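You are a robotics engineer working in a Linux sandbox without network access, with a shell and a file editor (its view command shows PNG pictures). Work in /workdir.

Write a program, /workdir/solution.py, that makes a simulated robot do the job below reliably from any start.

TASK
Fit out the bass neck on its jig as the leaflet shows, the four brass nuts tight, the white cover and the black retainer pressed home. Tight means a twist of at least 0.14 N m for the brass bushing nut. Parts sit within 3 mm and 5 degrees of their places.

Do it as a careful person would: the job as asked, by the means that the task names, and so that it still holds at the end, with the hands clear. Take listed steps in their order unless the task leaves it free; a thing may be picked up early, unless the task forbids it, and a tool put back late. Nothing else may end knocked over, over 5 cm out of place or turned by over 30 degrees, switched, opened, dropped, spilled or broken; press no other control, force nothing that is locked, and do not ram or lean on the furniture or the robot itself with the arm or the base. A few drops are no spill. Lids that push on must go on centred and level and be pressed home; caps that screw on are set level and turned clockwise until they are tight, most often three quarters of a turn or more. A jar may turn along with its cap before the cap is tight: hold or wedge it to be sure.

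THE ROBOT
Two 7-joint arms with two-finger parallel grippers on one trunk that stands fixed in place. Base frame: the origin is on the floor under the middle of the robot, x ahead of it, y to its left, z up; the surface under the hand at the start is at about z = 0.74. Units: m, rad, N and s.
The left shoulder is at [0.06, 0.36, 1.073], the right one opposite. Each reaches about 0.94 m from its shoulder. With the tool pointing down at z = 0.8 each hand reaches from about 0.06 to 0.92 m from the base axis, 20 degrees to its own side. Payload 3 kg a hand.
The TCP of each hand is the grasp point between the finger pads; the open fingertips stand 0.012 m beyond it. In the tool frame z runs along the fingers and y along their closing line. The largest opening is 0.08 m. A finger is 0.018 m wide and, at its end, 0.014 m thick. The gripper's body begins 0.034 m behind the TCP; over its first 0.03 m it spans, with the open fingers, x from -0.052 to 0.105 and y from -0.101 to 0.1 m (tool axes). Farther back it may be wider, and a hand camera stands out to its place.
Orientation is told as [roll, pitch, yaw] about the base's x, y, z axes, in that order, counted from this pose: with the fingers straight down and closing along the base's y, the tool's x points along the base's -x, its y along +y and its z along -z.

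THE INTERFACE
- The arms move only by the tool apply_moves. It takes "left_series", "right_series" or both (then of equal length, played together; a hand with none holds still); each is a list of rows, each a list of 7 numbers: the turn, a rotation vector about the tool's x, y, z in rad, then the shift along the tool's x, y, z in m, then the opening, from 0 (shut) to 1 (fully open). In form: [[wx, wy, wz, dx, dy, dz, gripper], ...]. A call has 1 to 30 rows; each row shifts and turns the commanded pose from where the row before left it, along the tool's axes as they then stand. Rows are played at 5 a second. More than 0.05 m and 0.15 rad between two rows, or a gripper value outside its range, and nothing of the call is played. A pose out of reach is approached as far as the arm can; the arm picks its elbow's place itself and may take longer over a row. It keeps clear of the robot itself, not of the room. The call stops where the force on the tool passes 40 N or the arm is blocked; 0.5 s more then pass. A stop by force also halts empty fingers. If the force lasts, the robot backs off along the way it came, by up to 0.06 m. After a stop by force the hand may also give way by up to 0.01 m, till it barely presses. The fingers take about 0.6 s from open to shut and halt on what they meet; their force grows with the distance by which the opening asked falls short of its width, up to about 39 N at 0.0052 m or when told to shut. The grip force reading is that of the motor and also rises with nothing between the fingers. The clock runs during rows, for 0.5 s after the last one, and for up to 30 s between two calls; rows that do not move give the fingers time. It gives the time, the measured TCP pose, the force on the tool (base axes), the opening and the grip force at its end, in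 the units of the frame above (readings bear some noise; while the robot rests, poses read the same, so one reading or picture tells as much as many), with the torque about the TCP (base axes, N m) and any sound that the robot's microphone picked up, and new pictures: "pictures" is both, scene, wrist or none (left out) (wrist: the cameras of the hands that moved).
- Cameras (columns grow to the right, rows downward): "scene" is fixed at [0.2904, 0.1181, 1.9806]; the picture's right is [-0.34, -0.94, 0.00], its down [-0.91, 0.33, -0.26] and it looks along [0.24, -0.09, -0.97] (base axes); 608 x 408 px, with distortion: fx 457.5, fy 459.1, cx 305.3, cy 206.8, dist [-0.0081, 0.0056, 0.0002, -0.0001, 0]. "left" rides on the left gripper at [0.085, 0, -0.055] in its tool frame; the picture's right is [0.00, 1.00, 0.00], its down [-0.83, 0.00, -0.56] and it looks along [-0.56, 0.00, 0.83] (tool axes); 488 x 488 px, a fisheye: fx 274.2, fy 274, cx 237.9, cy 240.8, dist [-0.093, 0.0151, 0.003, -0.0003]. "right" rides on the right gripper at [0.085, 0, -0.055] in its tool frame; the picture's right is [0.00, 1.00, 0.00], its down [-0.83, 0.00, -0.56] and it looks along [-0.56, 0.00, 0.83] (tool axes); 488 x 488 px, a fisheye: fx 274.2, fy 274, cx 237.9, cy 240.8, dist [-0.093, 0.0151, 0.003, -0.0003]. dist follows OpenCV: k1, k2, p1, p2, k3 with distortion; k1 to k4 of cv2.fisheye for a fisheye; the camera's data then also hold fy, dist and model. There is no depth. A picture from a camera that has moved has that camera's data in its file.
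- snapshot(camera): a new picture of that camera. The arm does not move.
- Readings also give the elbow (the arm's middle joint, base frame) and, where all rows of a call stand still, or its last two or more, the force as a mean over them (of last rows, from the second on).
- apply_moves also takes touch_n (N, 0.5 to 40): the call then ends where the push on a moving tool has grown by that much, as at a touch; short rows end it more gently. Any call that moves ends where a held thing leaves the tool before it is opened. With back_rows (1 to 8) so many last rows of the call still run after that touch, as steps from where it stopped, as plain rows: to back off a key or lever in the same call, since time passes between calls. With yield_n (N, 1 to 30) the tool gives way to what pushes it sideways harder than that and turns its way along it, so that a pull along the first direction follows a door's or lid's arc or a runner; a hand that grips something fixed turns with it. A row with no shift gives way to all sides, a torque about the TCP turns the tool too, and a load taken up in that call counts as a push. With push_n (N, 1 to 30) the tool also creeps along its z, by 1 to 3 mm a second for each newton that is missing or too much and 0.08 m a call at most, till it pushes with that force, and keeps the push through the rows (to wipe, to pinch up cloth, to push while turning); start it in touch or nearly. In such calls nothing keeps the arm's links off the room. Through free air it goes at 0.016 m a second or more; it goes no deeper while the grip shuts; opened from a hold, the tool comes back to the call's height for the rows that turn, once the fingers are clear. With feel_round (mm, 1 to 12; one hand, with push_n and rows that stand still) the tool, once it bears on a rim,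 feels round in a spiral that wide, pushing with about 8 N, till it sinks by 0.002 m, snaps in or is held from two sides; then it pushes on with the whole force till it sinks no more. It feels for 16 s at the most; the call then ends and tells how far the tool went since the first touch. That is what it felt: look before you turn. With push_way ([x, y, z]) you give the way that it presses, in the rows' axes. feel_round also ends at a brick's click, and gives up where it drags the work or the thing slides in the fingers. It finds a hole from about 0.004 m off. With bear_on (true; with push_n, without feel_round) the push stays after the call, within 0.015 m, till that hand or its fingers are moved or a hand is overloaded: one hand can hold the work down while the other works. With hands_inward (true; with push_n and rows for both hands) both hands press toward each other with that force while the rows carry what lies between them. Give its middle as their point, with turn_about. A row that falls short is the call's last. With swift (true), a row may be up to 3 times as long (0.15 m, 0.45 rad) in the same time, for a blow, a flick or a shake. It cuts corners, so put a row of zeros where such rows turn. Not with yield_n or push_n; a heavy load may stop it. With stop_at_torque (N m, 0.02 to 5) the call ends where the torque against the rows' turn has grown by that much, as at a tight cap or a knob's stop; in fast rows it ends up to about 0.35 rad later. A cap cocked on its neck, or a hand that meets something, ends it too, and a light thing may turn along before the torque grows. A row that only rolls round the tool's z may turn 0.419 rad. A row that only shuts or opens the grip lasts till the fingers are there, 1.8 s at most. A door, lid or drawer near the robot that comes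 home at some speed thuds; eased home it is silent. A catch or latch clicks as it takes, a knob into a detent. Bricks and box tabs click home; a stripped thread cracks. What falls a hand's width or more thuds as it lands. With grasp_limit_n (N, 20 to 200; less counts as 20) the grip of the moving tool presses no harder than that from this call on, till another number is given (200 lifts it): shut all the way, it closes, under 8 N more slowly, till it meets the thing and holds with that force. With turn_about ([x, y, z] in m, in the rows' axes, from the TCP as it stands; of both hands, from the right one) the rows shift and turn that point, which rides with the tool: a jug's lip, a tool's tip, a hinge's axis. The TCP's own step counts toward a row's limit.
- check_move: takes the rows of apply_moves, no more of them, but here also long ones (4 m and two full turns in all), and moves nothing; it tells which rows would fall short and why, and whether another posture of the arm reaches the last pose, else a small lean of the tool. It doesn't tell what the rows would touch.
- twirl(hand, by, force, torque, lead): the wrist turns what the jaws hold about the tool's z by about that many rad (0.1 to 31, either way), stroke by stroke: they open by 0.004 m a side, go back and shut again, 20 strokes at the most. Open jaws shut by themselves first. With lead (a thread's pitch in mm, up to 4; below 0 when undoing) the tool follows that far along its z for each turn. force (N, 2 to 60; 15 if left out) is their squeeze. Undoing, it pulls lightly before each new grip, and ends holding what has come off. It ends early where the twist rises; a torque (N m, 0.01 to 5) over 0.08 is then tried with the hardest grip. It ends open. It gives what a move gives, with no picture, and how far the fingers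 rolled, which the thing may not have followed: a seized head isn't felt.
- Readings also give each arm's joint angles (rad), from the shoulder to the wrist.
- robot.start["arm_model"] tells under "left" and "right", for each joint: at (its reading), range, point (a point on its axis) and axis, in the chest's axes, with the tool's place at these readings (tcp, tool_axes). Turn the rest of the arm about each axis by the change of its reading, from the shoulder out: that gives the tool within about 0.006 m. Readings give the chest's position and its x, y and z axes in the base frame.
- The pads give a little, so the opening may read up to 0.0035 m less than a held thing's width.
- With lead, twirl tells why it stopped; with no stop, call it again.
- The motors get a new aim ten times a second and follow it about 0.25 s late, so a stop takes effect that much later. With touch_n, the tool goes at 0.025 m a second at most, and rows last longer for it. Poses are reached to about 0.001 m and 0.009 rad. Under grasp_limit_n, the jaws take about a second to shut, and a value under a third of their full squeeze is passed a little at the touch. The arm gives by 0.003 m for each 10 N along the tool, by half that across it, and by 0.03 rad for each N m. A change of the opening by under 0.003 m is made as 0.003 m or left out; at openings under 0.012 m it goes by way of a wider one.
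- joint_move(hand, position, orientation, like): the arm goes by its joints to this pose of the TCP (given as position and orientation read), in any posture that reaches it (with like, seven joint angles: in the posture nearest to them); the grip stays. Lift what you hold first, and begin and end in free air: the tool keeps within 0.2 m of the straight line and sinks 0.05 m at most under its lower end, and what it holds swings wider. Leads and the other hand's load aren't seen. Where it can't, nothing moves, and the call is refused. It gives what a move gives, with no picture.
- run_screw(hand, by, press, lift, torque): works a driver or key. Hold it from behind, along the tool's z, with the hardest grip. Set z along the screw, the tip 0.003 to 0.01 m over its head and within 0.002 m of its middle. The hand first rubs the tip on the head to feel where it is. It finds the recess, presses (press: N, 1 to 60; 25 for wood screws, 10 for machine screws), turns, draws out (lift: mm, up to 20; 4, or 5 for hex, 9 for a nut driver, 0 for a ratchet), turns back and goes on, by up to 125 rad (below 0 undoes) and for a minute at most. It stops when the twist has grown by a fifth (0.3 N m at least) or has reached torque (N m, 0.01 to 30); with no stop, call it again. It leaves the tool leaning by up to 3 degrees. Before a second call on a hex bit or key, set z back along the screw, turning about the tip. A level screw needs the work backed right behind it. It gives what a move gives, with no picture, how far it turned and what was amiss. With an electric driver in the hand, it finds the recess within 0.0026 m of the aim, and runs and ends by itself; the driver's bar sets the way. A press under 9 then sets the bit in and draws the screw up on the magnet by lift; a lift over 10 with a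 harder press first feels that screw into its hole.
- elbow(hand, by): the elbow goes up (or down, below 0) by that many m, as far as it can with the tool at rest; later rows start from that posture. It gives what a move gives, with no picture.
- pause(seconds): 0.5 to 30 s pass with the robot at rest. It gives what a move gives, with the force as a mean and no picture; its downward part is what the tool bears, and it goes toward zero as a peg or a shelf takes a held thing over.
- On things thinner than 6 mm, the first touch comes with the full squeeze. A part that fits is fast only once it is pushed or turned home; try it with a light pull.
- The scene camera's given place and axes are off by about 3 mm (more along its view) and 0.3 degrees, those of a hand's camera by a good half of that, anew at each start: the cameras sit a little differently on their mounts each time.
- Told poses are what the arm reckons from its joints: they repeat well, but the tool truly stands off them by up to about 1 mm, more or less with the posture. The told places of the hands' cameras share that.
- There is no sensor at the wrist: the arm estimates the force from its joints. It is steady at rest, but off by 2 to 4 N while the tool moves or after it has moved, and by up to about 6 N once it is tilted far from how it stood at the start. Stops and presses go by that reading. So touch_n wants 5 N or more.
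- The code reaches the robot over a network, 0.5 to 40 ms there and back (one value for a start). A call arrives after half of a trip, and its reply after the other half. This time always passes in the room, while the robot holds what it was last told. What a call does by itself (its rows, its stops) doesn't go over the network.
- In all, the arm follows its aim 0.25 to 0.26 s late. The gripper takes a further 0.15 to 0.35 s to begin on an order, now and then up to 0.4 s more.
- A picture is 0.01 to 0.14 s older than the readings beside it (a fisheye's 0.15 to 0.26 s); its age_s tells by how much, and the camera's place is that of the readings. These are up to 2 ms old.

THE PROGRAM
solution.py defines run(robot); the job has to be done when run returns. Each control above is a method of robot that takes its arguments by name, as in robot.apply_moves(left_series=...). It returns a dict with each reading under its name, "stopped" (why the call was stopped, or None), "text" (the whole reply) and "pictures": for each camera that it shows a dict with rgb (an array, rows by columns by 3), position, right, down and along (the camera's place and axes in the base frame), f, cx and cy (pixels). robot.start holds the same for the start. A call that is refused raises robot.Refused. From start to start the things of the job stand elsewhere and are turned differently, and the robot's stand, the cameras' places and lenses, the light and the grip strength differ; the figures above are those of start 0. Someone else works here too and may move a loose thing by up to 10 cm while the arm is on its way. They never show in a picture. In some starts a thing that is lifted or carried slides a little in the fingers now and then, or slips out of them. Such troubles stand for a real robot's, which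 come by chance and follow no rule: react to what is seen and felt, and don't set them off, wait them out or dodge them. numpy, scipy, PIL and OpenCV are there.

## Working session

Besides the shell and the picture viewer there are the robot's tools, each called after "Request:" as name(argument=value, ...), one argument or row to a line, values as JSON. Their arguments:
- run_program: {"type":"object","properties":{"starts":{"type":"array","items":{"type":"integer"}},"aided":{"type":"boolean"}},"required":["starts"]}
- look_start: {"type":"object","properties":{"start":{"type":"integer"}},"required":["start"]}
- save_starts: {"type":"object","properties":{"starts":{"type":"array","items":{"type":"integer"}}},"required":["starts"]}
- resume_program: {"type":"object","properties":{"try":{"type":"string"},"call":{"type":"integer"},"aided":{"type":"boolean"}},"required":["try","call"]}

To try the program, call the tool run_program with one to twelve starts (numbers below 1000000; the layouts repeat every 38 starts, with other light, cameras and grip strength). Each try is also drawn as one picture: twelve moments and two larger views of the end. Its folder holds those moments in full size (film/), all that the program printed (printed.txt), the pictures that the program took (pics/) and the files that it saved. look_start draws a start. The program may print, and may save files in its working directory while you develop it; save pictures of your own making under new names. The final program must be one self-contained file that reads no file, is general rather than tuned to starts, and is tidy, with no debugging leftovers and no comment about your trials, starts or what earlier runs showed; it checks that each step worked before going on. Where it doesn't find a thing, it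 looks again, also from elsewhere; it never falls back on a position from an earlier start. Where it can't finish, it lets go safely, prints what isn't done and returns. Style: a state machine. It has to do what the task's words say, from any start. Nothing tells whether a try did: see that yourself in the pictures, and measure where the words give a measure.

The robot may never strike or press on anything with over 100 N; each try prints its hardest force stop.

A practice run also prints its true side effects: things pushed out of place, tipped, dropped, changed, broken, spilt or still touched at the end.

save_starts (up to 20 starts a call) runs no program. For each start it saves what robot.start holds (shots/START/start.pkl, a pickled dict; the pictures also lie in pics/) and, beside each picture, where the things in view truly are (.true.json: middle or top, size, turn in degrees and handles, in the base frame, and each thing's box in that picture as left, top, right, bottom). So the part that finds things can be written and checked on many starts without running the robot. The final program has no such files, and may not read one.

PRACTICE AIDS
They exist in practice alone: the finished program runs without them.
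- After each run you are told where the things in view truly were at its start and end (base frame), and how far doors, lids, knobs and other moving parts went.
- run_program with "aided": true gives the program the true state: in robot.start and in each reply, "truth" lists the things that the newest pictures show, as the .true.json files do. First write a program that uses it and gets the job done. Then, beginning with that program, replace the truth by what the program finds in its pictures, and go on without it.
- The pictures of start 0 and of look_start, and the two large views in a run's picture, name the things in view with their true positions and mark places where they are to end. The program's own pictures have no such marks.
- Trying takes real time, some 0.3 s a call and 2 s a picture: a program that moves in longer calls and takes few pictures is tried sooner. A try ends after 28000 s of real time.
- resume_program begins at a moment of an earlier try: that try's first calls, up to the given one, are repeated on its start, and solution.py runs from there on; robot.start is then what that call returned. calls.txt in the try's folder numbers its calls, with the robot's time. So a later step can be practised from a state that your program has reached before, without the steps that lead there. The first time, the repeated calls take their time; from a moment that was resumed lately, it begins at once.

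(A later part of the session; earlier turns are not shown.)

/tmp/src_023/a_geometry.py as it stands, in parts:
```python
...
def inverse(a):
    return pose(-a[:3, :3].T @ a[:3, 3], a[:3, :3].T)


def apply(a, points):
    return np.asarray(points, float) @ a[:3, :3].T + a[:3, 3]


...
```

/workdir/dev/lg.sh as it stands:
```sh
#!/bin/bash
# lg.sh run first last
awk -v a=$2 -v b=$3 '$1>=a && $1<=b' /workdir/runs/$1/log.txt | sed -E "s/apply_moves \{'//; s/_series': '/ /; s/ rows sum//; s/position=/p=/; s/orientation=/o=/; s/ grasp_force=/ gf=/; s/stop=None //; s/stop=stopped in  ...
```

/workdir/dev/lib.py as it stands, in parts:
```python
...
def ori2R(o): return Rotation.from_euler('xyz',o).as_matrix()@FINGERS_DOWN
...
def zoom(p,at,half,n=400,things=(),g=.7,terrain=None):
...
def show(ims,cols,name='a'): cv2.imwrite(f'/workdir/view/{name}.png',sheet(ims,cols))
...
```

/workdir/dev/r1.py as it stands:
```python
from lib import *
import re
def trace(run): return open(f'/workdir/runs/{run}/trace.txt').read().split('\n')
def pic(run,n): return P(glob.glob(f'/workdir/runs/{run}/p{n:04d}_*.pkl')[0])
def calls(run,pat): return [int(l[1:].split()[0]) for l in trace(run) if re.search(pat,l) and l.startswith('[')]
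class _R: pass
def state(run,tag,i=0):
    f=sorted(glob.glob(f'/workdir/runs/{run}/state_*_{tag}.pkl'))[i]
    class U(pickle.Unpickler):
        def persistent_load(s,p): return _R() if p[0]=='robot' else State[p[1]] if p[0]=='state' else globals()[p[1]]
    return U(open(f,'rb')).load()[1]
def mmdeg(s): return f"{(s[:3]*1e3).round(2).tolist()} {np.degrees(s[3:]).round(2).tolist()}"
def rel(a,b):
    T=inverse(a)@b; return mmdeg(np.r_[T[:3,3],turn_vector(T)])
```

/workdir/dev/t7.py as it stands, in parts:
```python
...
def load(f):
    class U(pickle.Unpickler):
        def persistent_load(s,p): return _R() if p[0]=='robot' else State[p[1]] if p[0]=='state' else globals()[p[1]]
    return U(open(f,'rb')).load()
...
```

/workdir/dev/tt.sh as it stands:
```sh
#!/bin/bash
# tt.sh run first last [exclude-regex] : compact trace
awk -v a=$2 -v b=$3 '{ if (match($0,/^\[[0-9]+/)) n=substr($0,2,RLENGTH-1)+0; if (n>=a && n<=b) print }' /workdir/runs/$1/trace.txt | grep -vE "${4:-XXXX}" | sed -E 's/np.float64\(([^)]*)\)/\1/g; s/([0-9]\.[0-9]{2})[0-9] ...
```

View /workdir/view/a.png

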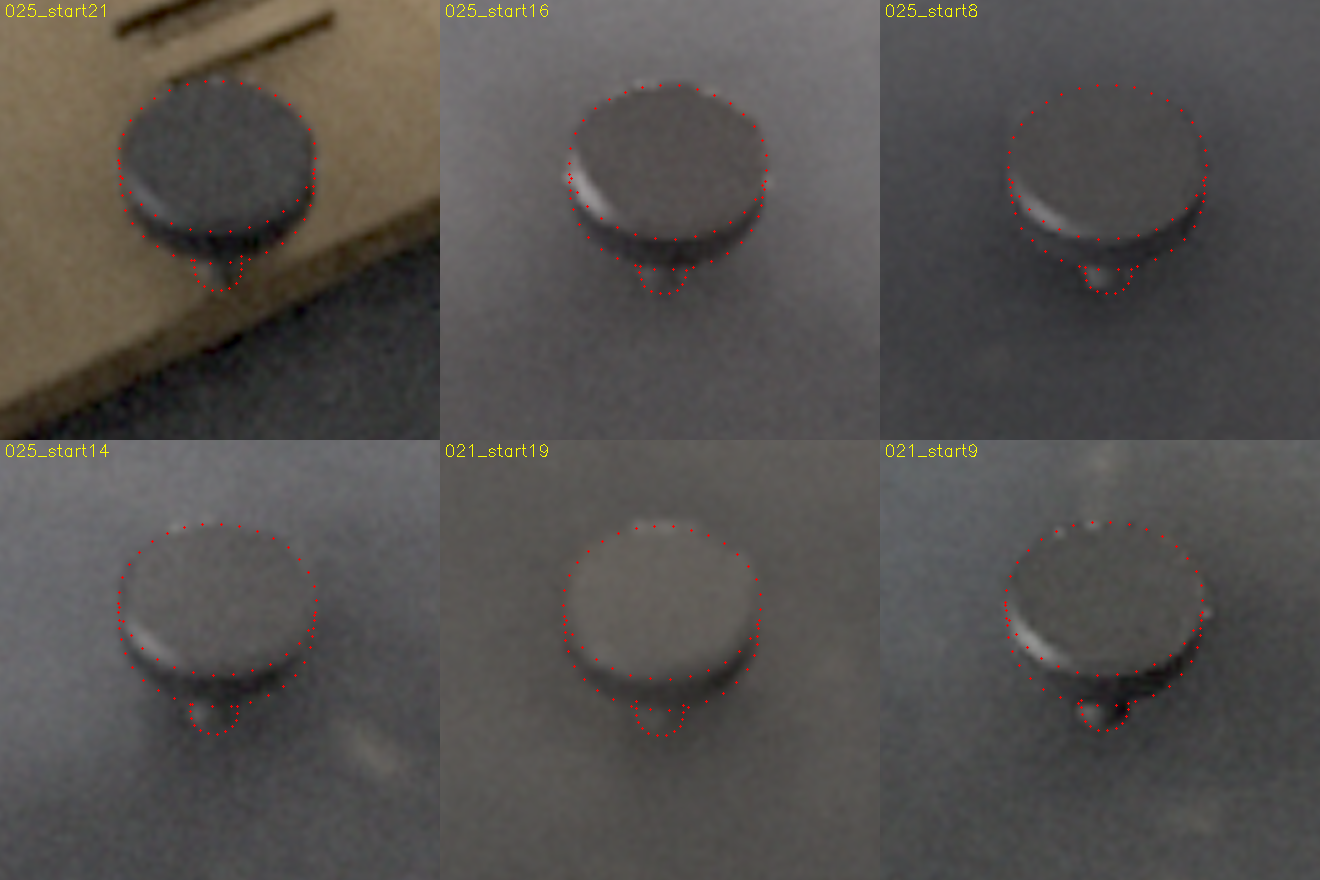

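```bash
cd /workdir && n=$(grep "STATE COVER" runs/025_start16/trace.txt | head -1 | sed -E 's/^\[([0-9]+).*/\1/'); dev/tt.sh 025_start16 $n 900 "STATE|anchor" 200 | head -50; dev/tt.sh 025_start16 0 100 "STATE|anchor|sure|grasp|inhand|insert|seen_in" 260 | head -20
```

```text
[518] MOVE cover [629 -167 753] spot right>right cost 0.3 lean 0,0 w40 p0.3
[520] sure cover [-0.99 0.92 -0] [-0 0 -3.01] s=0.49 n=127
[523] grasp w 0.0389 want 0.0401 miss [-0.03 0 -0.21]
[526] inhand [-0.2 -0.1 2.7] [-0.1 -0.6 0.3] s=0.78/0.37 n=99 SLID 0.0389
[535] examine cover [401.63 -102 740.12] [0.02 -0.02 -30.12] -> ['[401.02 -101.81 739.82] [-0 0 -29.59]']
[535] MOVE cover [401 -102 745] seat right>right cost 0.1 lean 0,0 w22 p0.0
[537] sure cover [-3.56 2 0.01] [-0 -0 0.05] s=0.89 n=126
[540] grasp w 0.0203 want 0.0216 miss [-0.38 0 0.01]
[543] inhand [-2.8 0.5 2.9] [0.2 -21 2.1] s=0.72/0.58 n=91 SLID 0.0201
[549] push 12 {'feel_round': 2} went [-0.1 1.3 -1.6] z 812.8 F [0.2 -0.8 8.5] []
[549] insert True off [0.04 1.07 2.34] [0.04 -0.18 -0.51]
[552] seen_in cover 1/1 False s=0.35 n=127 tones [0.95 0.05 0] off [-0.9 -1.7 4.5] 
[556] seen_in cover 2/2 False s=0.28 n=264 tones [0.98 0.05 0] off [-0.2 -1.2 5.9] 
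COVER: the cover does not lie in its seat as it should
[564] seen_in cover 3/3 False s=0.29 n=394 tones [0.89 0.06 0.01] off [1.2 -0.7 2.5] 
[564] found in 1s [('cove' [564 94 804] 0.77 31)]
[568] examine cover [566.17 93.68 799.55] [23.81 -25.04 -90.42] -> ['[566.16 93.88 799.5] [23.74 -25.15 -90.79]']
[568] search_near [0.565 0.1 0.792] missing {}
[574] TRUTH [([563 94 804] -93 31)]
[575] DRAG cover right 1.4 lean 0 by [-34. 34. 0.]
[577] sure cover [-4.06 2.21 -0.01] [-0 -0 0.2] s=0.77 n=128
[582] push 6 {} went [-33.8 31.8 -4.4] z 819.8 F [3.7 -5.4 2.5] []
[588] examine cover [532.19 125.65 799.49] [23.78 -25.09 -90.59] -> []
[594] seen_in cover 3/3 False s=0.16 n=390 tones [0.77 0.09 -0.09] off [-0.6 -0.4 1.6] 
[594] found in 1s [('cove' [554 104 804] 0.8 31)]
[598] examine cover [556.82 104.36 799.63] [23.63 -25.34 -91.48] -> ['[556.94 104.41 799.57] [23.57 -25.42 -91.79]']
[598] search_near [0.53 0.126 0.804] missing {}
[598] DRAG cover left 1.3 lean 0 by [-34. -34. 0.]
[601] sure cover [-2.9 1.84 -0.01] [0 -0 0.01] s=0.52 n=140
[606] push 6 {} went [-35.5 -33.2 0.1] z 825.1 F [2.5 2.2 6.1] []
[612] examine cover [521.09 71.25 799.55] [23.49 -25.56 -92.29] -> []
[618] seen_in cover 3/3 False s=0.24 n=410 tones [-0.2 0.21 -0.41] off [-0.7 -0.2 1.9] 
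[618] found in 2s [('cove' [482 68 745] 0.67 31)]
[622] examine cover [482.68 70.62 740.71] [-1.6 -47.05 169.85] -> ['[483.2 70.02 740.75] [-1.63 -47.02 169.77]']
[622] search_near [0.519 0.071 0.804] missing {}
COVER: no grip serves for the part as it lies
[634] examine cover [483.2 70.02 740.75] [-1.63 -47.02 169.77] -> ['[483.35 70.05 740.71] [-1.61 -47.03 169.81]']
[634] found in 1s []
[634] search_near [0.483 0.068 0.745] missing {}
[640] TRUTH [([483 68 745] 176 31)]
COVER: no grip serves for the part as it lies
[653] examine cover [483.35 70.05 740.71] [-1.61 -47.03 169.81] -> ['[483.25 69.67 739.83] [-1.31 -45.91 169.9]']
[653] found in 0s []
[653] search_near [0.483 0.068 0.745] missing {}
[659] TRUTH [([483 68 745] 176 31)]
COVER: no grip serves for the part as it lies
[672] examine cover [483.25 69.67 739.83] [-1.31 -45.91 169.9] -> ['[483.39 70.14 740.64] [-1.55 -47.08 169.96]']
[672] found in 0s []
[672] search_near [0.483 0.067 0.744] missing {}
[678] TRUTH [([483 68 745] 176 31)]
[37] found in 26s [('mach' [478 137 767] 0.62 0) ('mach' [440 -122 767] 0.69 0) ('mach' [382 -393 767] 0.73 0) ('mach' [335 -154 767] 0.69 0) ('cove' [629 -167 753] 0.76 0) ('bone' [609 -76 746] 0.81 0) ('bras' [388 -228 744] 0.75 0) ('bras' [579 -265 752] 0.6
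[43] examine bone nut [608.88 -76.46 739.99] [-0 -0 127.31] -> ['[609.04 -76.31 739.99] [-0 -0 127.05]']
[48] examine retainer [389.35 -161.24 740.02] [-0 -0 0.87] -> ['[389.52 -160.97 740.05] [-0 -0 1.69]']
[50] MOVE MH [478 137 767] seat right>right cost 0.1 lean 0,0 w14 p0.0
[65] MOVE MH [440 -122 767] seat right>right cost 0.1 lean 0,0 w14 p0.0
[82] MOVE MH [382 -393 767] seat right>right cost 0.1 lean 0,0 w14 p0.0
[96] push 8 {'feel_round': 3} went [-1.3 0.1 -4.5] z 798.7 F [2.3 -0.6 0.8] ['it sank and bears again or is held from two sides; the com']
[99] MOVE MH [335 -154 767] seat right>right cost 0.1 lean 0,0 w14 p0.0
```

```bash
cd /workdir && dev/lg.sh 025_start13 59 74 420
```

```text
59 t=164.1 right 1 [0.0 0.0 0.0 0.0 0.0 0.0] g=1.000'} -> p=[0.6569 -0.2035 0.8233] o=[-0.004 0.101 -2.621] F=[1.0 -1.9 1.4] T=[0.12 0.21 0.07] w=0.0799 gf=0.0 j=[0.052 0.555 0.195 2.03 -0.15 0.475 -3.318] :: 
60 t=168.3 right 9 [-0.2369 0.2491 1.0168 -0.3505 0.1538 -0.0579] g=1.000'} -> p=[0.2957 -0.3856 0.8085] o=[-0.005 0.358 2.62] F=[0.6 -1.2 1.4] T=[0.13 0.26 0.14] w=0.0799 gf=0.1 j=[-0.7 -0.028 0.483 2.958 -2.566 0.164 -0.279] :: 
61 t=169.0 right 1 [0.0 0.0 0.0 0.0 0.0 0.0] g=1.000'} -> p=[0.2945 -0.3859 0.8088] o=[0.002 0.356 2.621] F=[-0.2 -1.0 1.1] T=[0.16 0.16 0.13] w=0.0799 gf=0.1 j=[-0.703 -0.03 0.482 2.962 -2.546 0.161 -0.305] :: 
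62 t=170.6 right 20 [-0.5872 -0.2482 2.5468 0.0052 -0.0219 -0.0017] g=1.000'} -> p=[0.3003 -0.3881 0.8096] o=[0.002 0.295 2.059] F=[-0.1 0.7 0.4] T=[-0.12 0.02 -0.03] w=0.0799 gf=0.1 j=[-0.745 -0.066 0.466 3.03 -1.761 0.187 -0.592] :: right hand out of reach approached as far as the arm can: row 5 (row 5: the arm would meet the robot's body; short by 0.001 m and 0.105 rad)
63 t=171.3 right 17 [-0.2968 -0.2942 2.0305 0.1238 -0.1215 -0.2172] g=1.000'} -> p=[0.3003 -0.3881 0.8097] o=[0.002 0.299 2.061] F=[0.0 0.5 0.2] T=[-0.11 -0.02 -0.02] w=0.0799 gf=0.1 j=[-0.744 -0.068 0.466 3.03 -1.763 0.188 -0.59] :: right hand out of reach approached as far as the arm can: row 1 (row 1: joint 4 at its end (1 is at the shoulder); short by 0.018 m and 0.122 rad)
64 t=172.1 right 16 [-0.3522 -0.2482 2.0258 -0.2175 -0.0458 -0.3328] g=1.000' 'left_series': '16 rows sum [-0.0015 0.0515 -0.0006 -0.1189 -0.12 -0.0531] g=1.000'} -> p=[0.3869 0.5429 1.0524] o=[-0.002 0.005 0.002] F=[1.1 -0.3 0.2] T=[-0.07 0.06 -0.04] w=0.0799 gf=0.2 j=[0.178 -0.639 -0.642 2.613 -0.412 1.108 -0.168] :: right hand out of reach approached as far as the arm can: row 1 (row 1: joint 4 at its end (1 is at
65 t=172.8 right 1 [0.0 0.0 0.0 0.0 0.0 0.0] g=1.000'} -> p=[0.3004 -0.3881 0.8097] o=[0.002 0.299 2.061] F=[0.1 0.5 0.2] T=[-0.08 0.01 -0.01] w=0.0799 gf=0.0 j=[-0.744 -0.066 0.466 3.03 -1.763 0.188 -0.59] :: 
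66 t=173.6 left 1 [0.0 0.0 0.0 0.0 0.0 0.0] g=1.000'} -> p=[0.3869 0.5427 1.0523] o=[-0.002 0.005 0.0] F=[1.1 -0.2 0.1] T=[-0.08 0.06 -0.04] w=0.0799 gf=0.1 j=[0.178 -0.639 -0.644 2.613 -0.41 1.107 -0.168] :: 
67 t=174.3 right 17 [-0.2506 -0.3484 2.0358 -0.2545 -0.0333 -0.3244] g=1.000' 'left_series': '17 rows sum [-0.0013 -0.056 0.0026 -0.1144 -0.0838 -0.0455] g=1.000'} -> p=[0.3942 0.5375 1.0555] o=[-0.002 -0.003 0.0] F=[0.0 -1.4 1.9] T=[-0.05 0.0 0.0] w=0.0799 gf=0.2 j=[0.19 -0.63 -0.634 2.602 -0.4 1.1 -0.157] :: right hand out of reach approached as far as the arm can: row 1 (row 1: joint 4 at its end (1 is at the shou
68 t=175.1 right 1 [0.0 0.0 0.0 0.0 0.0 0.0] g=1.000'} -> p=[0.3004 -0.3881 0.8097] o=[0.002 0.299 2.061] F=[0.7 0.4 0.6] T=[-0.05 0.05 -0.01] w=0.0799 gf=0.0 j=[-0.744 -0.066 0.466 3.03 -1.763 0.188 -0.59] :: 
69 t=175.8 left 1 [0.0 0.0 0.0 0.0 0.0 0.0] g=1.000'} -> p=[0.3939 0.5377 1.0555] o=[-0.002 -0.003 0.002] F=[0.0 -1.2 2.0] T=[-0.07 0.0 0.01] w=0.0799 gf=0.1 j=[0.19 -0.63 -0.635 2.604 -0.4 1.1 -0.159] :: 
70 t=176.6 right 16 [-0.4544 -0.1486 2.0088 -0.1801 -0.0572 -0.339] g=1.000' 'left_series': '16 rows sum [-0.0007 0.1528 -0.0013 -0.103 -0.1381 -0.0518] g=1.000'} -> p=[0.4006 0.529 1.0579] o=[-0.002 0.005 0.002] F=[-2.3 -1.2 1.6] T=[0.04 -0.36 -0.04] w=0.0799 gf=0.0 j=[0.206 -0.613 -0.62 2.59 -0.382 1.108 -0.141] :: right hand out of reach approached as far as the arm can: row 1 (row 1: joint 4 at its end (1 is at t
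71 t=177.4 right 1 [0.0 0.0 0.0 0.0 0.0 0.0] g=1.000'} -> p=[0.3007 -0.3882 0.8095] o=[0.002 0.299 2.061] F=[0.5 0.6 0.2] T=[-0.14 0.01 -0.01] w=0.0799 gf=0.1 j=[-0.744 -0.065 0.466 3.028 -1.765 0.188 -0.588] :: 
72 t=178.1 left 1 [0.0 0.0 0.0 0.0 0.0 0.0] g=1.000'} -> p=[0.4001 0.5292 1.0579] o=[-0.002 0.005 0.002] F=[-2.0 1.2 -1.1] T=[-0.14 -0.35 0.0] w=0.0799 gf=0.1 j=[0.206 -0.614 -0.62 2.59 -0.382 1.108 -0.143] :: 
73 t=178.9 right 16 [-0.3528 -0.2484 2.0256 -0.2174 -0.0456 -0.333] g=1.000' 'left_series': '16 rows sum [-0.0008 0.0444 0.0009 -0.0986 -0.0994 -0.0451] g=1.000'} -> p=[0.4068 0.5231 1.0605] o=[-0.004 0.014 0.0] F=[1.8 -1.6 0.1] T=[0.0 0.08 -0.05] w=0.0799 gf=0.1 j=[0.22 -0.595 -0.609 2.571 -0.367 1.119 -0.133] :: right hand out of reach approached as far as the arm can: row 1 (row 1: joint 4 at its end (1 is at the 
74 t=179.7 right 1 [0.0 0.0 0.0 0.0 0.0 0.0] g=1.000'} -> p=[0.3007 -0.3882 0.8095] o=[0.002 0.299 2.061] F=[0.2 0.3 -0.3] T=[-0.11 0.02 0.02] w=0.0799 gf=0.1 j=[-0.744 -0.065 0.466 3.028 -1.765 0.188 -0.588] :: 
```

```bash
cd /workdir && grep -l "out of reach" runs/0{19,2[0-9]}*/log.txt | while read f; do echo $f $(grep -c "out of reach" $f) $(grep -oh "row [0-9]*: [a-z0-9' ]*" $f | sed 's/row [0-9]*: //' | sort | uniq -c | tr '\n' ';'); done; cd dev; cat > q3.py <<'E'
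from r1 import *
import ast
rows=[]
for f in sorted(glob.glob('/workdir/runs/0[12][0-9]_*/log.txt')):
    if f<'/workdir/runs/018': continue
    for l in open(f):
        m=re.search(r'position=(\[.*?\]) orientation=(\[.*?\]).*joint angles=(\[.*?\])',l)
        if not m: continue
        side='left' if 'left' in l.split('->')[0] else 'right'
        p,o,j=(np.array(ast.literal_eval(x)) for x in m.groups())
        if j[3]<2.6: continue
        R=ori2R(o); way=R[:,2]; arm=p-0.21*way-np.array([.06,.36*(1 if side=='left' else -1),1.073])
        d=np.hypot(arm@way,np.linalg.norm(np.cross(arm,way))-.088)
        rows.append((d,np.hypot(*arm[:2]),j[3],j[4],j[2],f.split('/')[3],l.split()[0],p))
rows.sort(key=lambda r:r[0]); seen=collections.Counter()
for r in rows:
    if r[0]<.26 and seen[r[5]]<2: seen[r[5]]+=1; print(np.round(r[:5],3),*r[5:])
E
python3 q3.py; python3 - <<'E'
import json,glob,numpy as np
o=[]
for s in range(38):
    f=glob.glob(f'/workdir/shots/{s}/pics/*scene*.true.json')+glob.glob(f'/workdir/dev/shots/{s}/pics/*scene*.true.json')
    T=json.load(open(f[0])); T=T if isinstance(T,list) else T.get('things',T)
    for t in T:
        c=t['centre']; r=np.hypot(c[0]-.06,c[1]+.36)
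        if r<.335: o.append((round(r,3),s,t['name'][:6],c[:2]))
print(sorted(o))
E
```

```text
runs/019_start6/log.txt 3 1 joint 1; 2 the arm would meet the other arm;
runs/020_start24/log.txt 3 3 joint 1 at its end ;
runs/022_start15/log.txt 1 1 joint 1 at its end ;
runs/022_start33/log.txt 2 2 joint 1 at its end ;
runs/023_start25/log.txt 2 2 joint 1 at its end ;
runs/025_start13/log.txt 12 11 joint 4 at its end ; 1 the arm would meet the robot's body;
[ 0.127  0.172  2.962 -2.546  0.482] 025_start13 61 [ 0.2945 -0.3859  0.8088]
[ 0.128  0.172  2.958 -2.566  0.483] 025_start13 60 [ 0.2957 -0.3856  0.8085]
[0.205 0.287 3.032 0.571 1.281] 025_start17 143 [ 0.3435 -0.3996  0.8146]
[0.205 0.288 3.03  0.571 1.281] 025_start17 142 [ 0.3436 -0.3994  0.8149]
[ 0.231  0.314  2.979 -0.016  0.098] 025_start16 83 [ 0.3696 -0.4119  0.8151]
[ 0.231  0.314  2.979 -0.016  0.096] 025_start16 84 [ 0.3697 -0.4117  0.8152]
[ 0.253  0.336  2.911 -0.108  0.305] 025_start8 84 [ 0.3849 -0.2741  0.8149]
[ 0.253  0.336  2.911 -0.105  0.305] 025_start8 85 [ 0.3849 -0.274   0.8149]
[ 0.258  0.34   2.857 -0.661 -0.819] 025_start14 47 [ 0.3942 -0.2632  0.8147]
[ 0.258  0.34   2.857 -0.661 -0.819] 025_start14 46 [ 0.3942 -0.2633  0.8147]
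[(np.float64(0.259), 13, 'brass ', [0.316, -0.398]), (np.float64(0.283), 5, 'machin', [0.339, -0.314]), (np.float64(0.292), 17, 'machin', [0.345, -0.424]), (np.float64(0.3), 30, 'machin', [0.36, -0.361]), (np.float64(0.3), 36, 'machin', [0.347, -0.449]), (np.float64(0.306), 5, 'machin', [0.322, -0.201]), (np.float64(0.31), 6, 'machin', [0.363, -0.296]), (np.float64(0.31), 13, 'machin', [0.353, -0.26]), (np.float64(0.322), 13, 'machin', [0.362, -0.471]), (np.float64(0.323), 16, 'machin', [0.381, -0.393]), (np.float64(0.331), 7, 'machin', [0.391, -0.36])]
```

```bash
cd /workdir/dev && cat > q1.py <<'E'
from r1 import *
ims=[]
for run,n in (('025_start16',526),('025_start16',543),('025_start17',None),('025_start8',None)):
    n=n or calls(run,'inhand')[-1]
    p=pic(run,n); t=[t for t in p.truth if t['name'].startswith('truss')]
    print(n,t and (t[0]['centre'],t[0]['yaw'],t[0]['tilt'],t[0]['size'],(apply(inverse(p.tool),np.array(t[0]['centre']))*1e3).round(1)),np.degrees(np.arccos(-p.tool[2,2])).round(1))
    at=apply(p.tool,np.array([0,0,0.012]))
    im=zoom(p,at,0.03,440,g=.8); cv2.putText(im,run+' %d'%n,(4,16),0,.55,(0,255,255),1); ims.append(im)
for n in (552,568):
    p=pic('025_start16',n); ims.append(zoom(p,[.564,.097,.803],.04,440,g=.8))
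show(ims,3)
E
python3 q1.py; cd ..; dev/lg.sh 025_start16 536 551 200
```

```text
526 ([0.402, -0.102, 0.784], -30.0, 1, [0.04, 0.021, 0.01], array([-0.3,  0.2, 14. ])) 0.0
543 ([0.564, 0.1, 0.837], -92.0, 11, [0.04, 0.021, 0.01], array([ 8.9,  0.6, 15.4])) 0.1
392 ([0.566, 0.098, 0.841], -90.0, 1, [0.04, 0.021, 0.01], array([ 9.8, -0.1, 11.3])) 0.3
357 ([0.616, 0.047, 0.841], -91.0, 2, [0.04, 0.021, 0.01], array([-10.8,  -0.6,  11.8])) 0.2
536 t=932.8 right 2 [-0.0015 0.2017 -0.0076 -0.0224 0.0008 0.015] g=0.345'} -> p=[0.3923 -0.0966 0.8023] o=[0.0 0.002 2.629] F=[0.4 1.7 0.8] T=[0.03 0.02 -0.02] w=0.0279 gf=0.0 j=[0.031 0.304 0.536 2.
537 t=933.5 right 1 [0.0 0.0 0.0 0.0 0.0 0.0] g=0.345'} -> p=[0.3923 -0.0967 0.8022] o=[0.0 0.0 2.629] F=[0.2 1.7 0.7] T=[0.03 0.01 -0.03] w=0.0279 gf=0.0 j=[0.03 0.304 0.536 2.609 -0.527 0.309 -1.576
538 t=934.5 right 2 [-0.0005 -0.0015 0.0001 0.0001 0.0003 0.0299] g=0.345'} -> p=[0.3911 -0.0972 0.772] o=[0.0 0.0 2.629] F=[1.7 -0.3 1.1] T=[0.38 0.29 0.14] w=0.0279 gf=0.0 j=[0.133 0.398 0.405 2.574
539 t=935.6 right 3 [-0.0002 -0.0001 0.0006 0.0002 -0.0002 0.0148] g=0.345' 'touch_n': 7} -> p=[0.3925 -0.0965 0.7575] o=[0.0 0.0 2.629] F=[0.8 -0.3 0.7] T=[0.12 0.13 0.09] w=0.0279 gf=0.0 j=[0.18 0.4
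540 t=936.8 right 1 [0.0 0.0 0.0 0.0 0.0 0.0] g=0.000'} -> p=[0.3924 -0.0966 0.7574] o=[0.0 0.0 2.629] F=[0.9 -0.3 0.7] T=[0.12 0.14 0.09] w=0.0203 gf=30.0 j=[0.18 0.443 0.347 2.552 -0.719 0.225 -1.42
541 t=937.7 right 2 [0.0 0.0 0.0 0.0 -0.0 -0.015] g=0.000'} -> p=[0.3923 -0.0977 0.7724] o=[0.0 0.0 2.629] F=[0.7 0.2 1.0] T=[0.09 0.15 0.0] w=0.0203 gf=29.8 j=[0.129 0.398 0.408 2.574 -0.667 0.251 -1
542 t=940.8 right 13 [-0.0013 0.0004 1.0562 -0.0731 -0.246 -0.0813] g=0.000'} -> p=[0.564 0.11 0.8533] o=[0.002 0.0 1.569] F=[-1.4 -0.4 1.8] T=[0.21 -0.24 -0.03] w=0.0201 gf=30.4 j=[0.414 0.74 0.398 1
543 t=941.5 right 1 [0.0 0.0 0.0 0.0 0.0 0.0] g=0.000'} -> p=[0.5642 0.1091 0.8532] o=[0.002 0.0 1.571] F=[-0.7 -0.3 1.8] T=[0.19 -0.11 -0.04] w=0.0201 gf=29.8 j=[0.412 0.738 0.398 1.627 -0.353 0.85 -
544 t=943.6 right 4 [-0.0035 0.3672 -0.0368 -0.0059 -0.0008 0.0326] g=0.000'} -> p=[0.5654 0.1114 0.8201] o=[0.017 0.366 1.609] F=[0.4 -0.1 1.0] T=[0.17 0.05 0.01] w=0.0201 gf=30.1 j=[0.628 0.944 0.27
545 t=944.9 right 4 [0.0022 0.0006 -0.0008 -0.0 0.0002 -0.0001] g=0.000'} -> p=[0.5653 0.1112 0.82] o=[0.012 0.368 1.613] F=[0.6 0.6 0.9] T=[0.05 0.14 0.01] w=0.0201 gf=29.9 j=[0.628 0.941 0.269 1.274
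546 t=946.2 right 4 [-0.0004 -0.0002 0.0007 -0.0001 0.0002 -0.0001] g=0.000'} -> p=[0.5649 0.1114 0.8203] o=[0.012 0.368 1.613] F=[-0.3 0.8 0.5] T=[-0.08 0.11 0.02] w=0.0201 gf=30.3 j=[0.63 0.941 0.26
547 t=947.4 right 3 [0.0 0.0 0.0 -0.0037 -0.0001 0.0096] g=0.000' 'touch_n': 7} -> STOP3 the force on the tool ch p=[0.5647 0.1111 0.8165] o=[0.014 0.368 1.613] F=[-0.5 0.9 1.0] T=[0.0 0.03 0.06] w=0.
548 t=948.5 right 2 [0.0014 -0.0003 0.0011 -0.0027 -0.0002 0.0059] g=0.000' 'touch_n': 7} -> STOP2 the force on the tool ch p=[0.565 0.1113 0.8152] o=[0.012 0.368 1.613] F=[0.4 -1.5 1.9] T=[0.23 0.0 0
549 t=965.7 right 3 [0.0 0.0 0.0 0.0 0.0 0.0] g=0.000' 'push_n': 12  'feel_round': 2} -> p=[0.5649 0.1126 0.8136] o=[0.009 0.367 1.601] F=[0.2 -0.8 8.5] T=[0.03 -0.03 -0.1] w=0.0201 gf=30.4 j=[0.639 0
550 t=967.9 right 1 [0.0 0.0 0.0 0.0 0.0 0.0] g=0.345'} -> p=[0.5648 0.1125 0.8138] o=[0.007 0.367 1.601] F=[0.7 0.8 1.6] T=[-0.07 0.14 0.01] w=0.0271 gf=0.1 j=[0.641 0.951 0.257 1.269 -0.483 1.26 -0.
551 t=969.2 right 4 [-0.0 0.0 -0.0 0.0107 0.0002 -0.043] g=0.345'} -> p=[0.5638 0.1182 0.8544] o=[0.009 0.368 1.609] F=[-0.2 3.3 0.6] T=[-0.31 0.01 -0.05] w=0.0271 gf=0.1 j=[0.642 0.897 0.267 1.258 -0
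```

View /workdir/view/a.png

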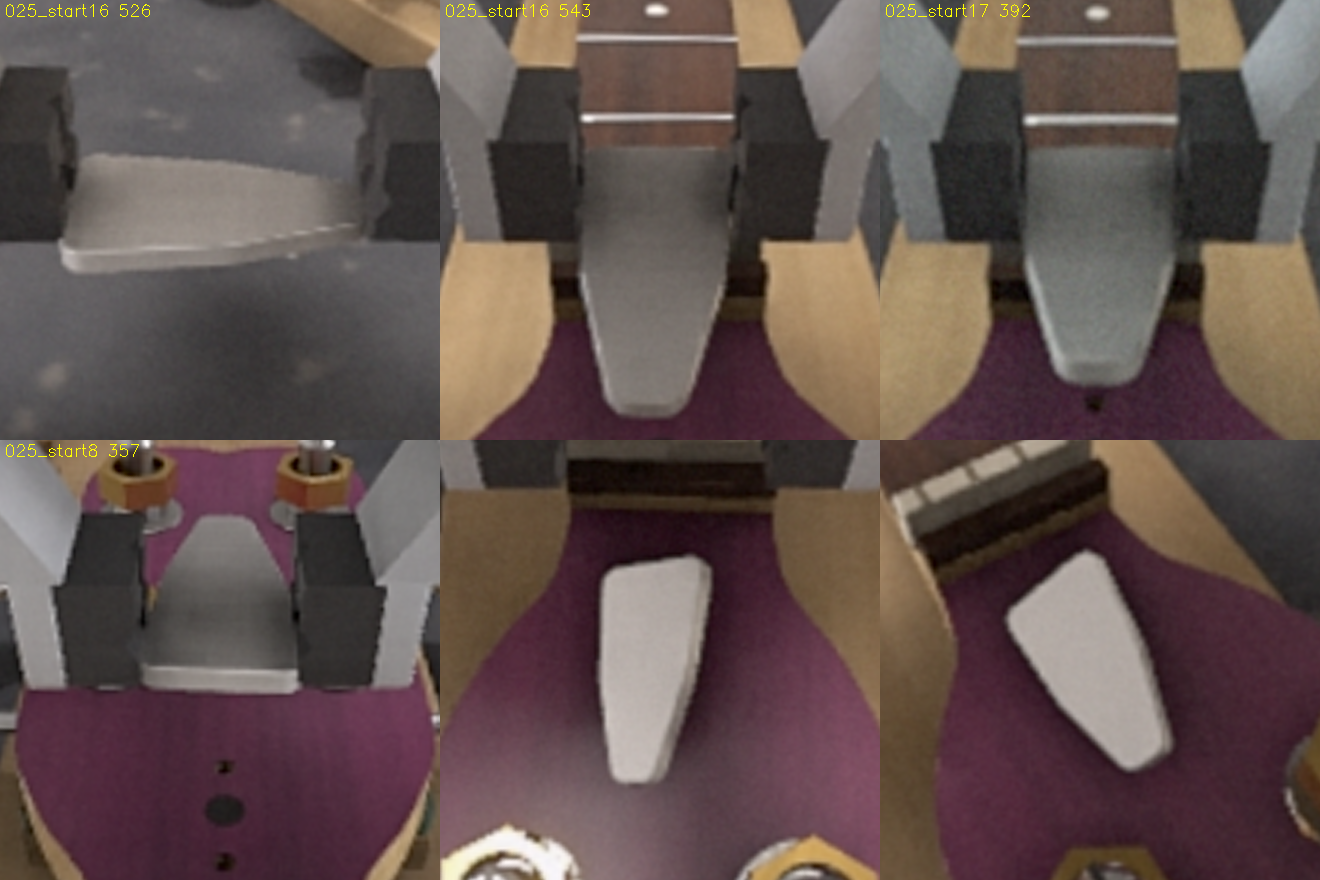

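```bash
cd /workdir && cat src/h_bench.py
```

```text
# ---------------------------------------------------------------- what is known of the bench

FASTENED = (NUTS, RETAINERS, COVERS)


class Part:
    """A thing of the kit and where it is."""

    def __init__(self, kind, place):
        self.kind, self.place = kind, place

    @property
    def middle(self):
        return middle_of(self.kind, self.place)


class Seat:
    """Where a part is to be put (mm): on the jig for machine heads and the neck, on the neck for the rest."""

    def __init__(self, kind, x, y, z, yaw=0.0):
        self.kind, self.local = kind, pose(np.array([x, y, z]) * MM, yaw=yaw)
        self.part, self.fastened = None, False


def likenesses(kind):
    """The poses in a part's own frame that it may take just as well in its seat."""
    turns = [pose(yaw=yaw) for yaw in np.radians(range(0, 360, 15 if kind.period < 180 else kind.period))]
    flip = pose(2 * kind.shape.middle, turn([math.pi, 0, 0]))
    return turns + [one @ flip for one in turns if kind in (WASHERS, NUTS)]


def on_table(kind, spot, axes):
    """The pose with these axes in which such a part touches the table, its middle over the spot."""
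    return pose([*(spot[:2] - (axes @ kind.shape.middle)[:2]), TABLE - (kind.shape.corners @ axes[2]).min()], axes)


class Bench:
    """The fixed things, the loose parts and the seats. failures holds the spots at which steps went wrong."""

    def __init__(self, jig, leaflet):
        self.jig, self.leaflet, self.board, self.corner, self.neck = jig, leaflet, None, None, None
        self.loose, self.last_seen, self.failures, self.passed_over = [], {}, [], []
        self.seats = [Seat(HEADS, x, y, (POCKET_FLOOR - PLATE_TOP) / MM, math.copysign(math.pi / 2, y)) for x, y in POSTS]
        self.seats += [Seat(NECKS, 0, 0, (HEAD_TOP - PLATE_TOP) / MM)]
        self.seats += [Seat(kind, x, y, z) for kind, z in ((WASHERS, 0.5), (NUTS, 2)) for x, y in POSTS]
        self.seats += [Seat(BONES, SLOT_X, 0, SLOT_FLOOR, math.pi / 2), Seat(RETAINERS, 0, 0, -8), Seat(COVERS, COVER_X, 0, -6.7)]

    def place_of(self, seat):
        return (self.jig if seat.kind in (HEADS, NECKS) else self.neck.place) @ seat.local

    def goals(self, seat):
        """The poses at which a part may be let go at its seat."""
        place = shifted(self.place_of(seat), UP * SEATING[seat.kind].release * MM)
        return [place @ likeness for likeness in likenesses(seat.kind)]

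    def open_seats(self, kind):
        return [seat for seat in self.seats if seat.kind is kind and not seat.part]

    def lying(self, kind):
        return [part for part in self.loose if part.kind is kind]

    def missing(self):
        """How many parts of each kind are neither seated nor known to lie about."""
        counts = {kind: len(self.open_seats(kind)) - len(self.lying(kind)) for kind in KINDS}
        return {kind: count for kind, count in counts.items() if count > 0}

    def sits_in(self, part, seat):
        """Whether the part lies as it should in the seat; a nut, or a part still to be pressed, may stand higher."""
        higher = {NUTS: 8.5, RETAINERS: 4.5, COVERS: 4.5}.get(part.kind, 2) * MM
        for likeness in likenesses(part.kind):
            off = inverse(self.place_of(seat) @ likeness) @ part.place
            height = (part.middle - middle_of(part.kind, self.place_of(seat)))[2]
            if np.linalg.norm(off[:2, 3]) < 2.5 * MM and height < higher and tilt_of(off) < 0.14 and abs(yaw_of(off)) < 0.14:
                return True
        return False

    def enter(self, part):
        """Books a part that was seen, as seated or as loose."""
        seat = next((seat for seat in self.open_seats(part.kind) if self.sits_in(part, seat)), None)
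        if seat:
            seat.part = part
        else:
            self.loose.append(part)

    def strike_off(self, part):
        """Forgets a loose part, all but the place where it was."""
        self.loose.remove(part)
        self.last_seen[part.kind] = part.place

    def shift_board(self, place):
        """Books a new place for the board and for the parts on it."""
        for part in self.loose:
            if (np.abs(apply(inverse(self.board), part.middle)) <= BOARD.corners.max(0))[:2].all():
                part.place = place @ inverse(self.board) @ part.place
        self.board = place

    def note_failure(self, spot):
        """A loose part at which three steps have failed may be a false sighting: the search passes over it for a while."""
        self.failures.append(spot)
        for part in list(self.loose):
            if sum(np.linalg.norm((part.middle - one)[:2]) < 8 * MM for one in self.failures) > 2:
                self.loose.remove(part)
                self.passed_over.append(part)

    def is_done(self, kind):
        return all(seat.part and (seat.fastened or kind not in FASTENED) for seat in self.seats if seat.kind is kind)

    def terrain(self, without=None, foreseen=False):
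        """The map of all that is known, but for one part; if foreseen, with the machine heads and the neck on the jig."""
        terrain = Terrain()
        things = [(JIG_BASE, self.jig, WOOD), (PLATE_RIBS, self.jig, PAINT), (CRADLE, self.jig, CLUTTER), (LEAFLET, self.leaflet, CLUTTER)]
        things += [(BOARD, self.board, WOOD)] * (self.board is not None)
        if foreseen:
            things += [(seat.kind.shape, self.place_of(seat), CLUTTER) for seat in self.seats if seat.kind in (HEADS, NECKS)]
        elif self.neck and self.neck is not without:
            things += [(NECK, self.neck.place, CLUTTER if self.open_seats(NECKS) else (LACQUER, FRETS, FRETS))]
        for part in self.loose + [seat.part for seat in self.seats if seat.part]:
            if part is not without and part is not self.neck and not (foreseen and part.kind is HEADS):
                things += [(part.kind.shape, part.place, CLUTTER)]
        for thing in things:
            terrain.add(*thing)
        return terrain

    def bears(self, spot):
        """Whether the spot lies well within the table's edges."""
        return (spot[:2] > self.corner + 30 * MM).all()

    def around(self, spot, radius):
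        """The plan of the table round the spot."""
        return Plan(np.maximum(spot[:2] - radius, self.corner + 8 * MM), np.maximum(spot[:2], self.corner) + radius, 1.5 * MM)

    def free_spots(self, part):
        """Some roomy spots on the table in front of the jig that will stay free."""
        now, later = self.terrain(part).height, self.terrain(part, foreseen=True).height
        spots = Plan(self.corner + 40 * MM, self.jig[:2, 3] + [0.1, 0.4], 15 * MM).flat.reshape(-1, 2)
        cost = np.linalg.norm(spots - [0.45, self.jig[1, 3] - 0.05], axis=1)
        for free, enough in ((np.maximum(now, later) < TABLE + MM, 55), (later < TABLE + 38 * MM, 115)):
            room = cv2.distanceTransform(free.astype(np.uint8), cv2.DIST_L2, 5)[Terrain.cells(spots)]
            cost += np.maximum(1 - room / enough, 0) * 2
        chosen = []
        for _ in range(3):
            chosen.append(spots[cost.argmin()])
            cost[np.linalg.norm(spots - chosen[-1], axis=1) < 50 * MM] = np.inf
        return chosen

    def resting_places(self, part, up=UP, lean=0.0):
        """Poses in which the part could be set down on a free spot with that direction of its own up, or leaning from it."""
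        widest = 60 if part.kind is COVERS and up is UP else 180
        yaws = yaw_of(self.jig) + np.radians(range(-widest, widest + 1, 30))
        leans = [turn(lean * way) for way in np.array([(1, 0, 0), (-1, 0, 0), (0, 1, 0), (0, -1, 0)])[:4 if lean else 1]]
        return [on_table(part.kind, spot, turn(UP * yaw) @ leant @ turn_onto(up, UP))
                for spot, yaw, leant in itertools.product(self.free_spots(part), yaws, leans)]


# ---------------------------------------------------------------- plans for one part

# How a part gets on: the pick, the put (with the other hand if it is passed on), and the seat or None for a free spot.
Move = collections.namedtuple("Move", "cost part pick put seat")
# How a part is dragged out of a tight place: by which hand, from which pose of its shut fingers on the part, how far.
Drag = collections.namedtuple("Drag", "cost part hand tool shift")


class Planner:
    """Finds the hands and grips by which parts get to their seats, if need be by way of the table or the other hand."""

    def __init__(self, hands, bench, failed=()):
        self.hands, self.bench, self.failed = hands, bench, failed

    def shunned(self, part):
        return [tool for tool in self.failed if np.linalg.norm(tool[:3, 3] - part.middle) < 40 * MM]

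    def picks(self, part, room):
        """The holds in which the part can be picked up. The neck is for the left hand, so that the arms need not cross."""
        hands = [hand for hand in self.hands if hand.side == "left" or part.kind is not NECKS]
        found = [hold for hand in hands for hold in holds(hand, grips_of(part.kind), [part.place], room, self.shunned(part))]
        return sorted(found, key=lambda hold: hold.cost)

    def to_seat(self, parts, seat):
        """The best move that takes one of the parts straight to the seat, or None."""
        moves = []
        for part in parts:
            room = Room(self.bench.terrain(part))
            found = best_carry(self.picks(part, room), self.bench.goals(seat), room, True)
            moves += [Move(found[0], part, *found[1:], seat)] if found else []
            if found and found[0] < 0.9:
                break
        return min(moves, key=lambda move: move.cost, default=None)

    def aside(self, part, picks, room):
        """The best move that stands the part up on a free spot, or None."""
        moves = []
        for share in (0, 0.5, 1) if SWAY[part.kind] else (0,):
            found = best_carry(picks, self.bench.resting_places(part, lean=share * SWAY[part.kind]), room, False)
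            moves += [Move(found[0] + 0.4 * share, part, *found[1:], None)] if found else []
        return min(moves, key=lambda move: move.cost, default=None)

    def whole_cost(self, move, room, seat):
        """What it takes to get the part to the seat if this move comes first."""
        cost = move.cost + 1.5 * (move.put.hand is not move.pick.hand)
        if move.seat:
            return cost
        kind, place = move.part.kind, move.put.place
        stood = Part(kind, on_table(kind, middle_of(kind, place), turn_onto(place[:3, 2], UP) @ place[:3, :3]))
        onward = best_carry(self.picks(stood, room), self.bench.goals(seat), room, True)
        return cost + 0.8 + (onward[0] if onward else 10)

    def as_it_lies(self, part, picks, room):
        """The best move that lays the part on a free spot, shifted or turned but on the same side as now, or None."""
        up = max(part.kind.rests, key=lambda up: up @ part.place[2, :3])
        places = [place for place in self.bench.resting_places(part, up) if (np.array(gap(place, part.place)) > (0.06, 0.7)).any()]
        found = best_carry(picks, places, room, False)
        return found and Move(found[0], part, *found[1:], None)

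    def passed_on(self, part, picks, room, seat):
        """The best move by which one hand passes the part to the other for the seat or a free spot, or None."""
        grips = [grip for grip in grips_of(part.kind) if grip.fitting]
        for goals, goal in ((self.bench.goals(seat), seat), (self.bench.resting_places(part), None)):
            found = best_handover(picks, sorted((put for hand in self.hands for put in holds(hand, grips, goals, room)),
                                                key=lambda put: put.cost))
            if found:
                return Move(found[0], part, *found[1:], goal)
        return None

    def presses(self, part, room):
        """The poses at which the shut fingers can press on the part, and their costs. Level fingertips hold it best."""
        top = np.r_[part.middle[:2], apply(part.place, part.kind.shape.points)[:, 2].max()]
        choices = np.array(list(itertools.product(np.radians(range(0, 360, 15)), np.arange(-4, 5) * 0.22, (0, -6, 6))))
        tools = np.array([pose(top, yaw=yaw) @ pose([side * MM, 0, 0], pointing(0, pitch)) @ pose([9 * MM * np.sign(pitch), 0, -12 * MM])
                          for yaw, pitch, side in choices])
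        costs = (choices[:, 1] != 0) + 0.05 * np.abs(choices[:, 2]) + distrust(tools, self.shunned(part))
        possible = np.isfinite(room.crowding(tools, 0))
        return tools[possible], costs[possible]

    def dragged(self, part, room):
        """The best way to drag the part along the bench to where it can be gripped, or None. Narrow parts go lengthwise."""
        (tools, tolls), drags = self.presses(part, room), []
        sunk_now = max(sunk(part.kind, part.place, room.terrain), 0)
        for angle in yaw_of(self.bench.jig) + np.radians(range(0, 360, 15)) if len(tools) else ():
            way = np.array([math.cos(angle), math.sin(angle), 0])
            costs, tipping = np.zeros((2, len(tools))), abs(way @ part.place[:3, 1]) * (part.kind in (COVERS, BONES))
            for step in range(21):
                shift = step * 8 * MM * way
                place, moved = shifted(part.place, shift), pose(shift) @ tools
                costs = np.maximum(costs, [hand.strain(moved) + tolls for hand in self.hands])
                open_to = np.isfinite(costs).any(0)
                costs[:, open_to] += np.where(np.isfinite(room.crowding(moved[open_to], 0)), 0, np.inf)
                blocked = sunk(part.kind, place, room.terrain) > sunk_now + MM or not self.bench.bears(part.middle + shift)
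                if blocked or np.isinf(costs.min()):
                    break
                picks = self.picks(Part(part.kind, place), room) if step in (3, 6, 10, 15, 20) else []
                if picks:
                    hand, tool = np.unravel_index(costs.argmin(), costs.shape)
                    cost = costs.min() + picks[0].cost + tipping + 0.06 * step
                    drags.append(Drag(cost, part, self.hands[hand], tools[tool], shift))
                    if picks[0].cost < 1:
                        break
        return min(drags, key=lambda drag: drag.cost, default=None)

    def next_move(self, parts, seat):
        """The move that best brings one of the parts nearer to the seat, or None."""
        direct = self.to_seat(parts, seat)
        if direct and direct.cost < 3:
            return direct
        for part in [direct.part] if direct else parts:
            room = Room(self.bench.terrain(part))
            picks = self.picks(part, room)
            moves = filter(None, (direct, self.aside(part, picks, room), self.passed_on(part, picks, room, seat)))
            move = min(moves, key=lambda move: self.whole_cost(move, room, seat), default=None)
            move = move or self.as_it_lies(part, picks, room) or self.dragged(part, room)
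            if move:
                return move
        return None

    def clearing_move(self):
        """A move for a part that would be hard to get at once the machine heads and the neck are on the jig, or None."""
        for part in self.bench.loose:
            if abs(apply(inverse(self.bench.jig), part.middle)[1]) < 0.16:
                room, future = Room(self.bench.terrain(part)), Room(self.bench.terrain(part, foreseen=True))
                points = apply(part.place, part.kind.shape.points)
                overhung = future.grown(4).at(points) > np.maximum(room.grown(4).at(points), points[:, 2])
                later = [] if overhung.any() else self.picks(part, future)
                if later and later[0].cost < 1.5:
                    continue
                picks = self.picks(part, room)
                if not later or picks and later[0].cost > picks[0].cost + 1:
                    move = self.aside(part, picks, room) or self.as_it_lies(part, picks, room)
                    move = move or not later and self.dragged(part, room)
                    if move:
                        return move
        return None
```

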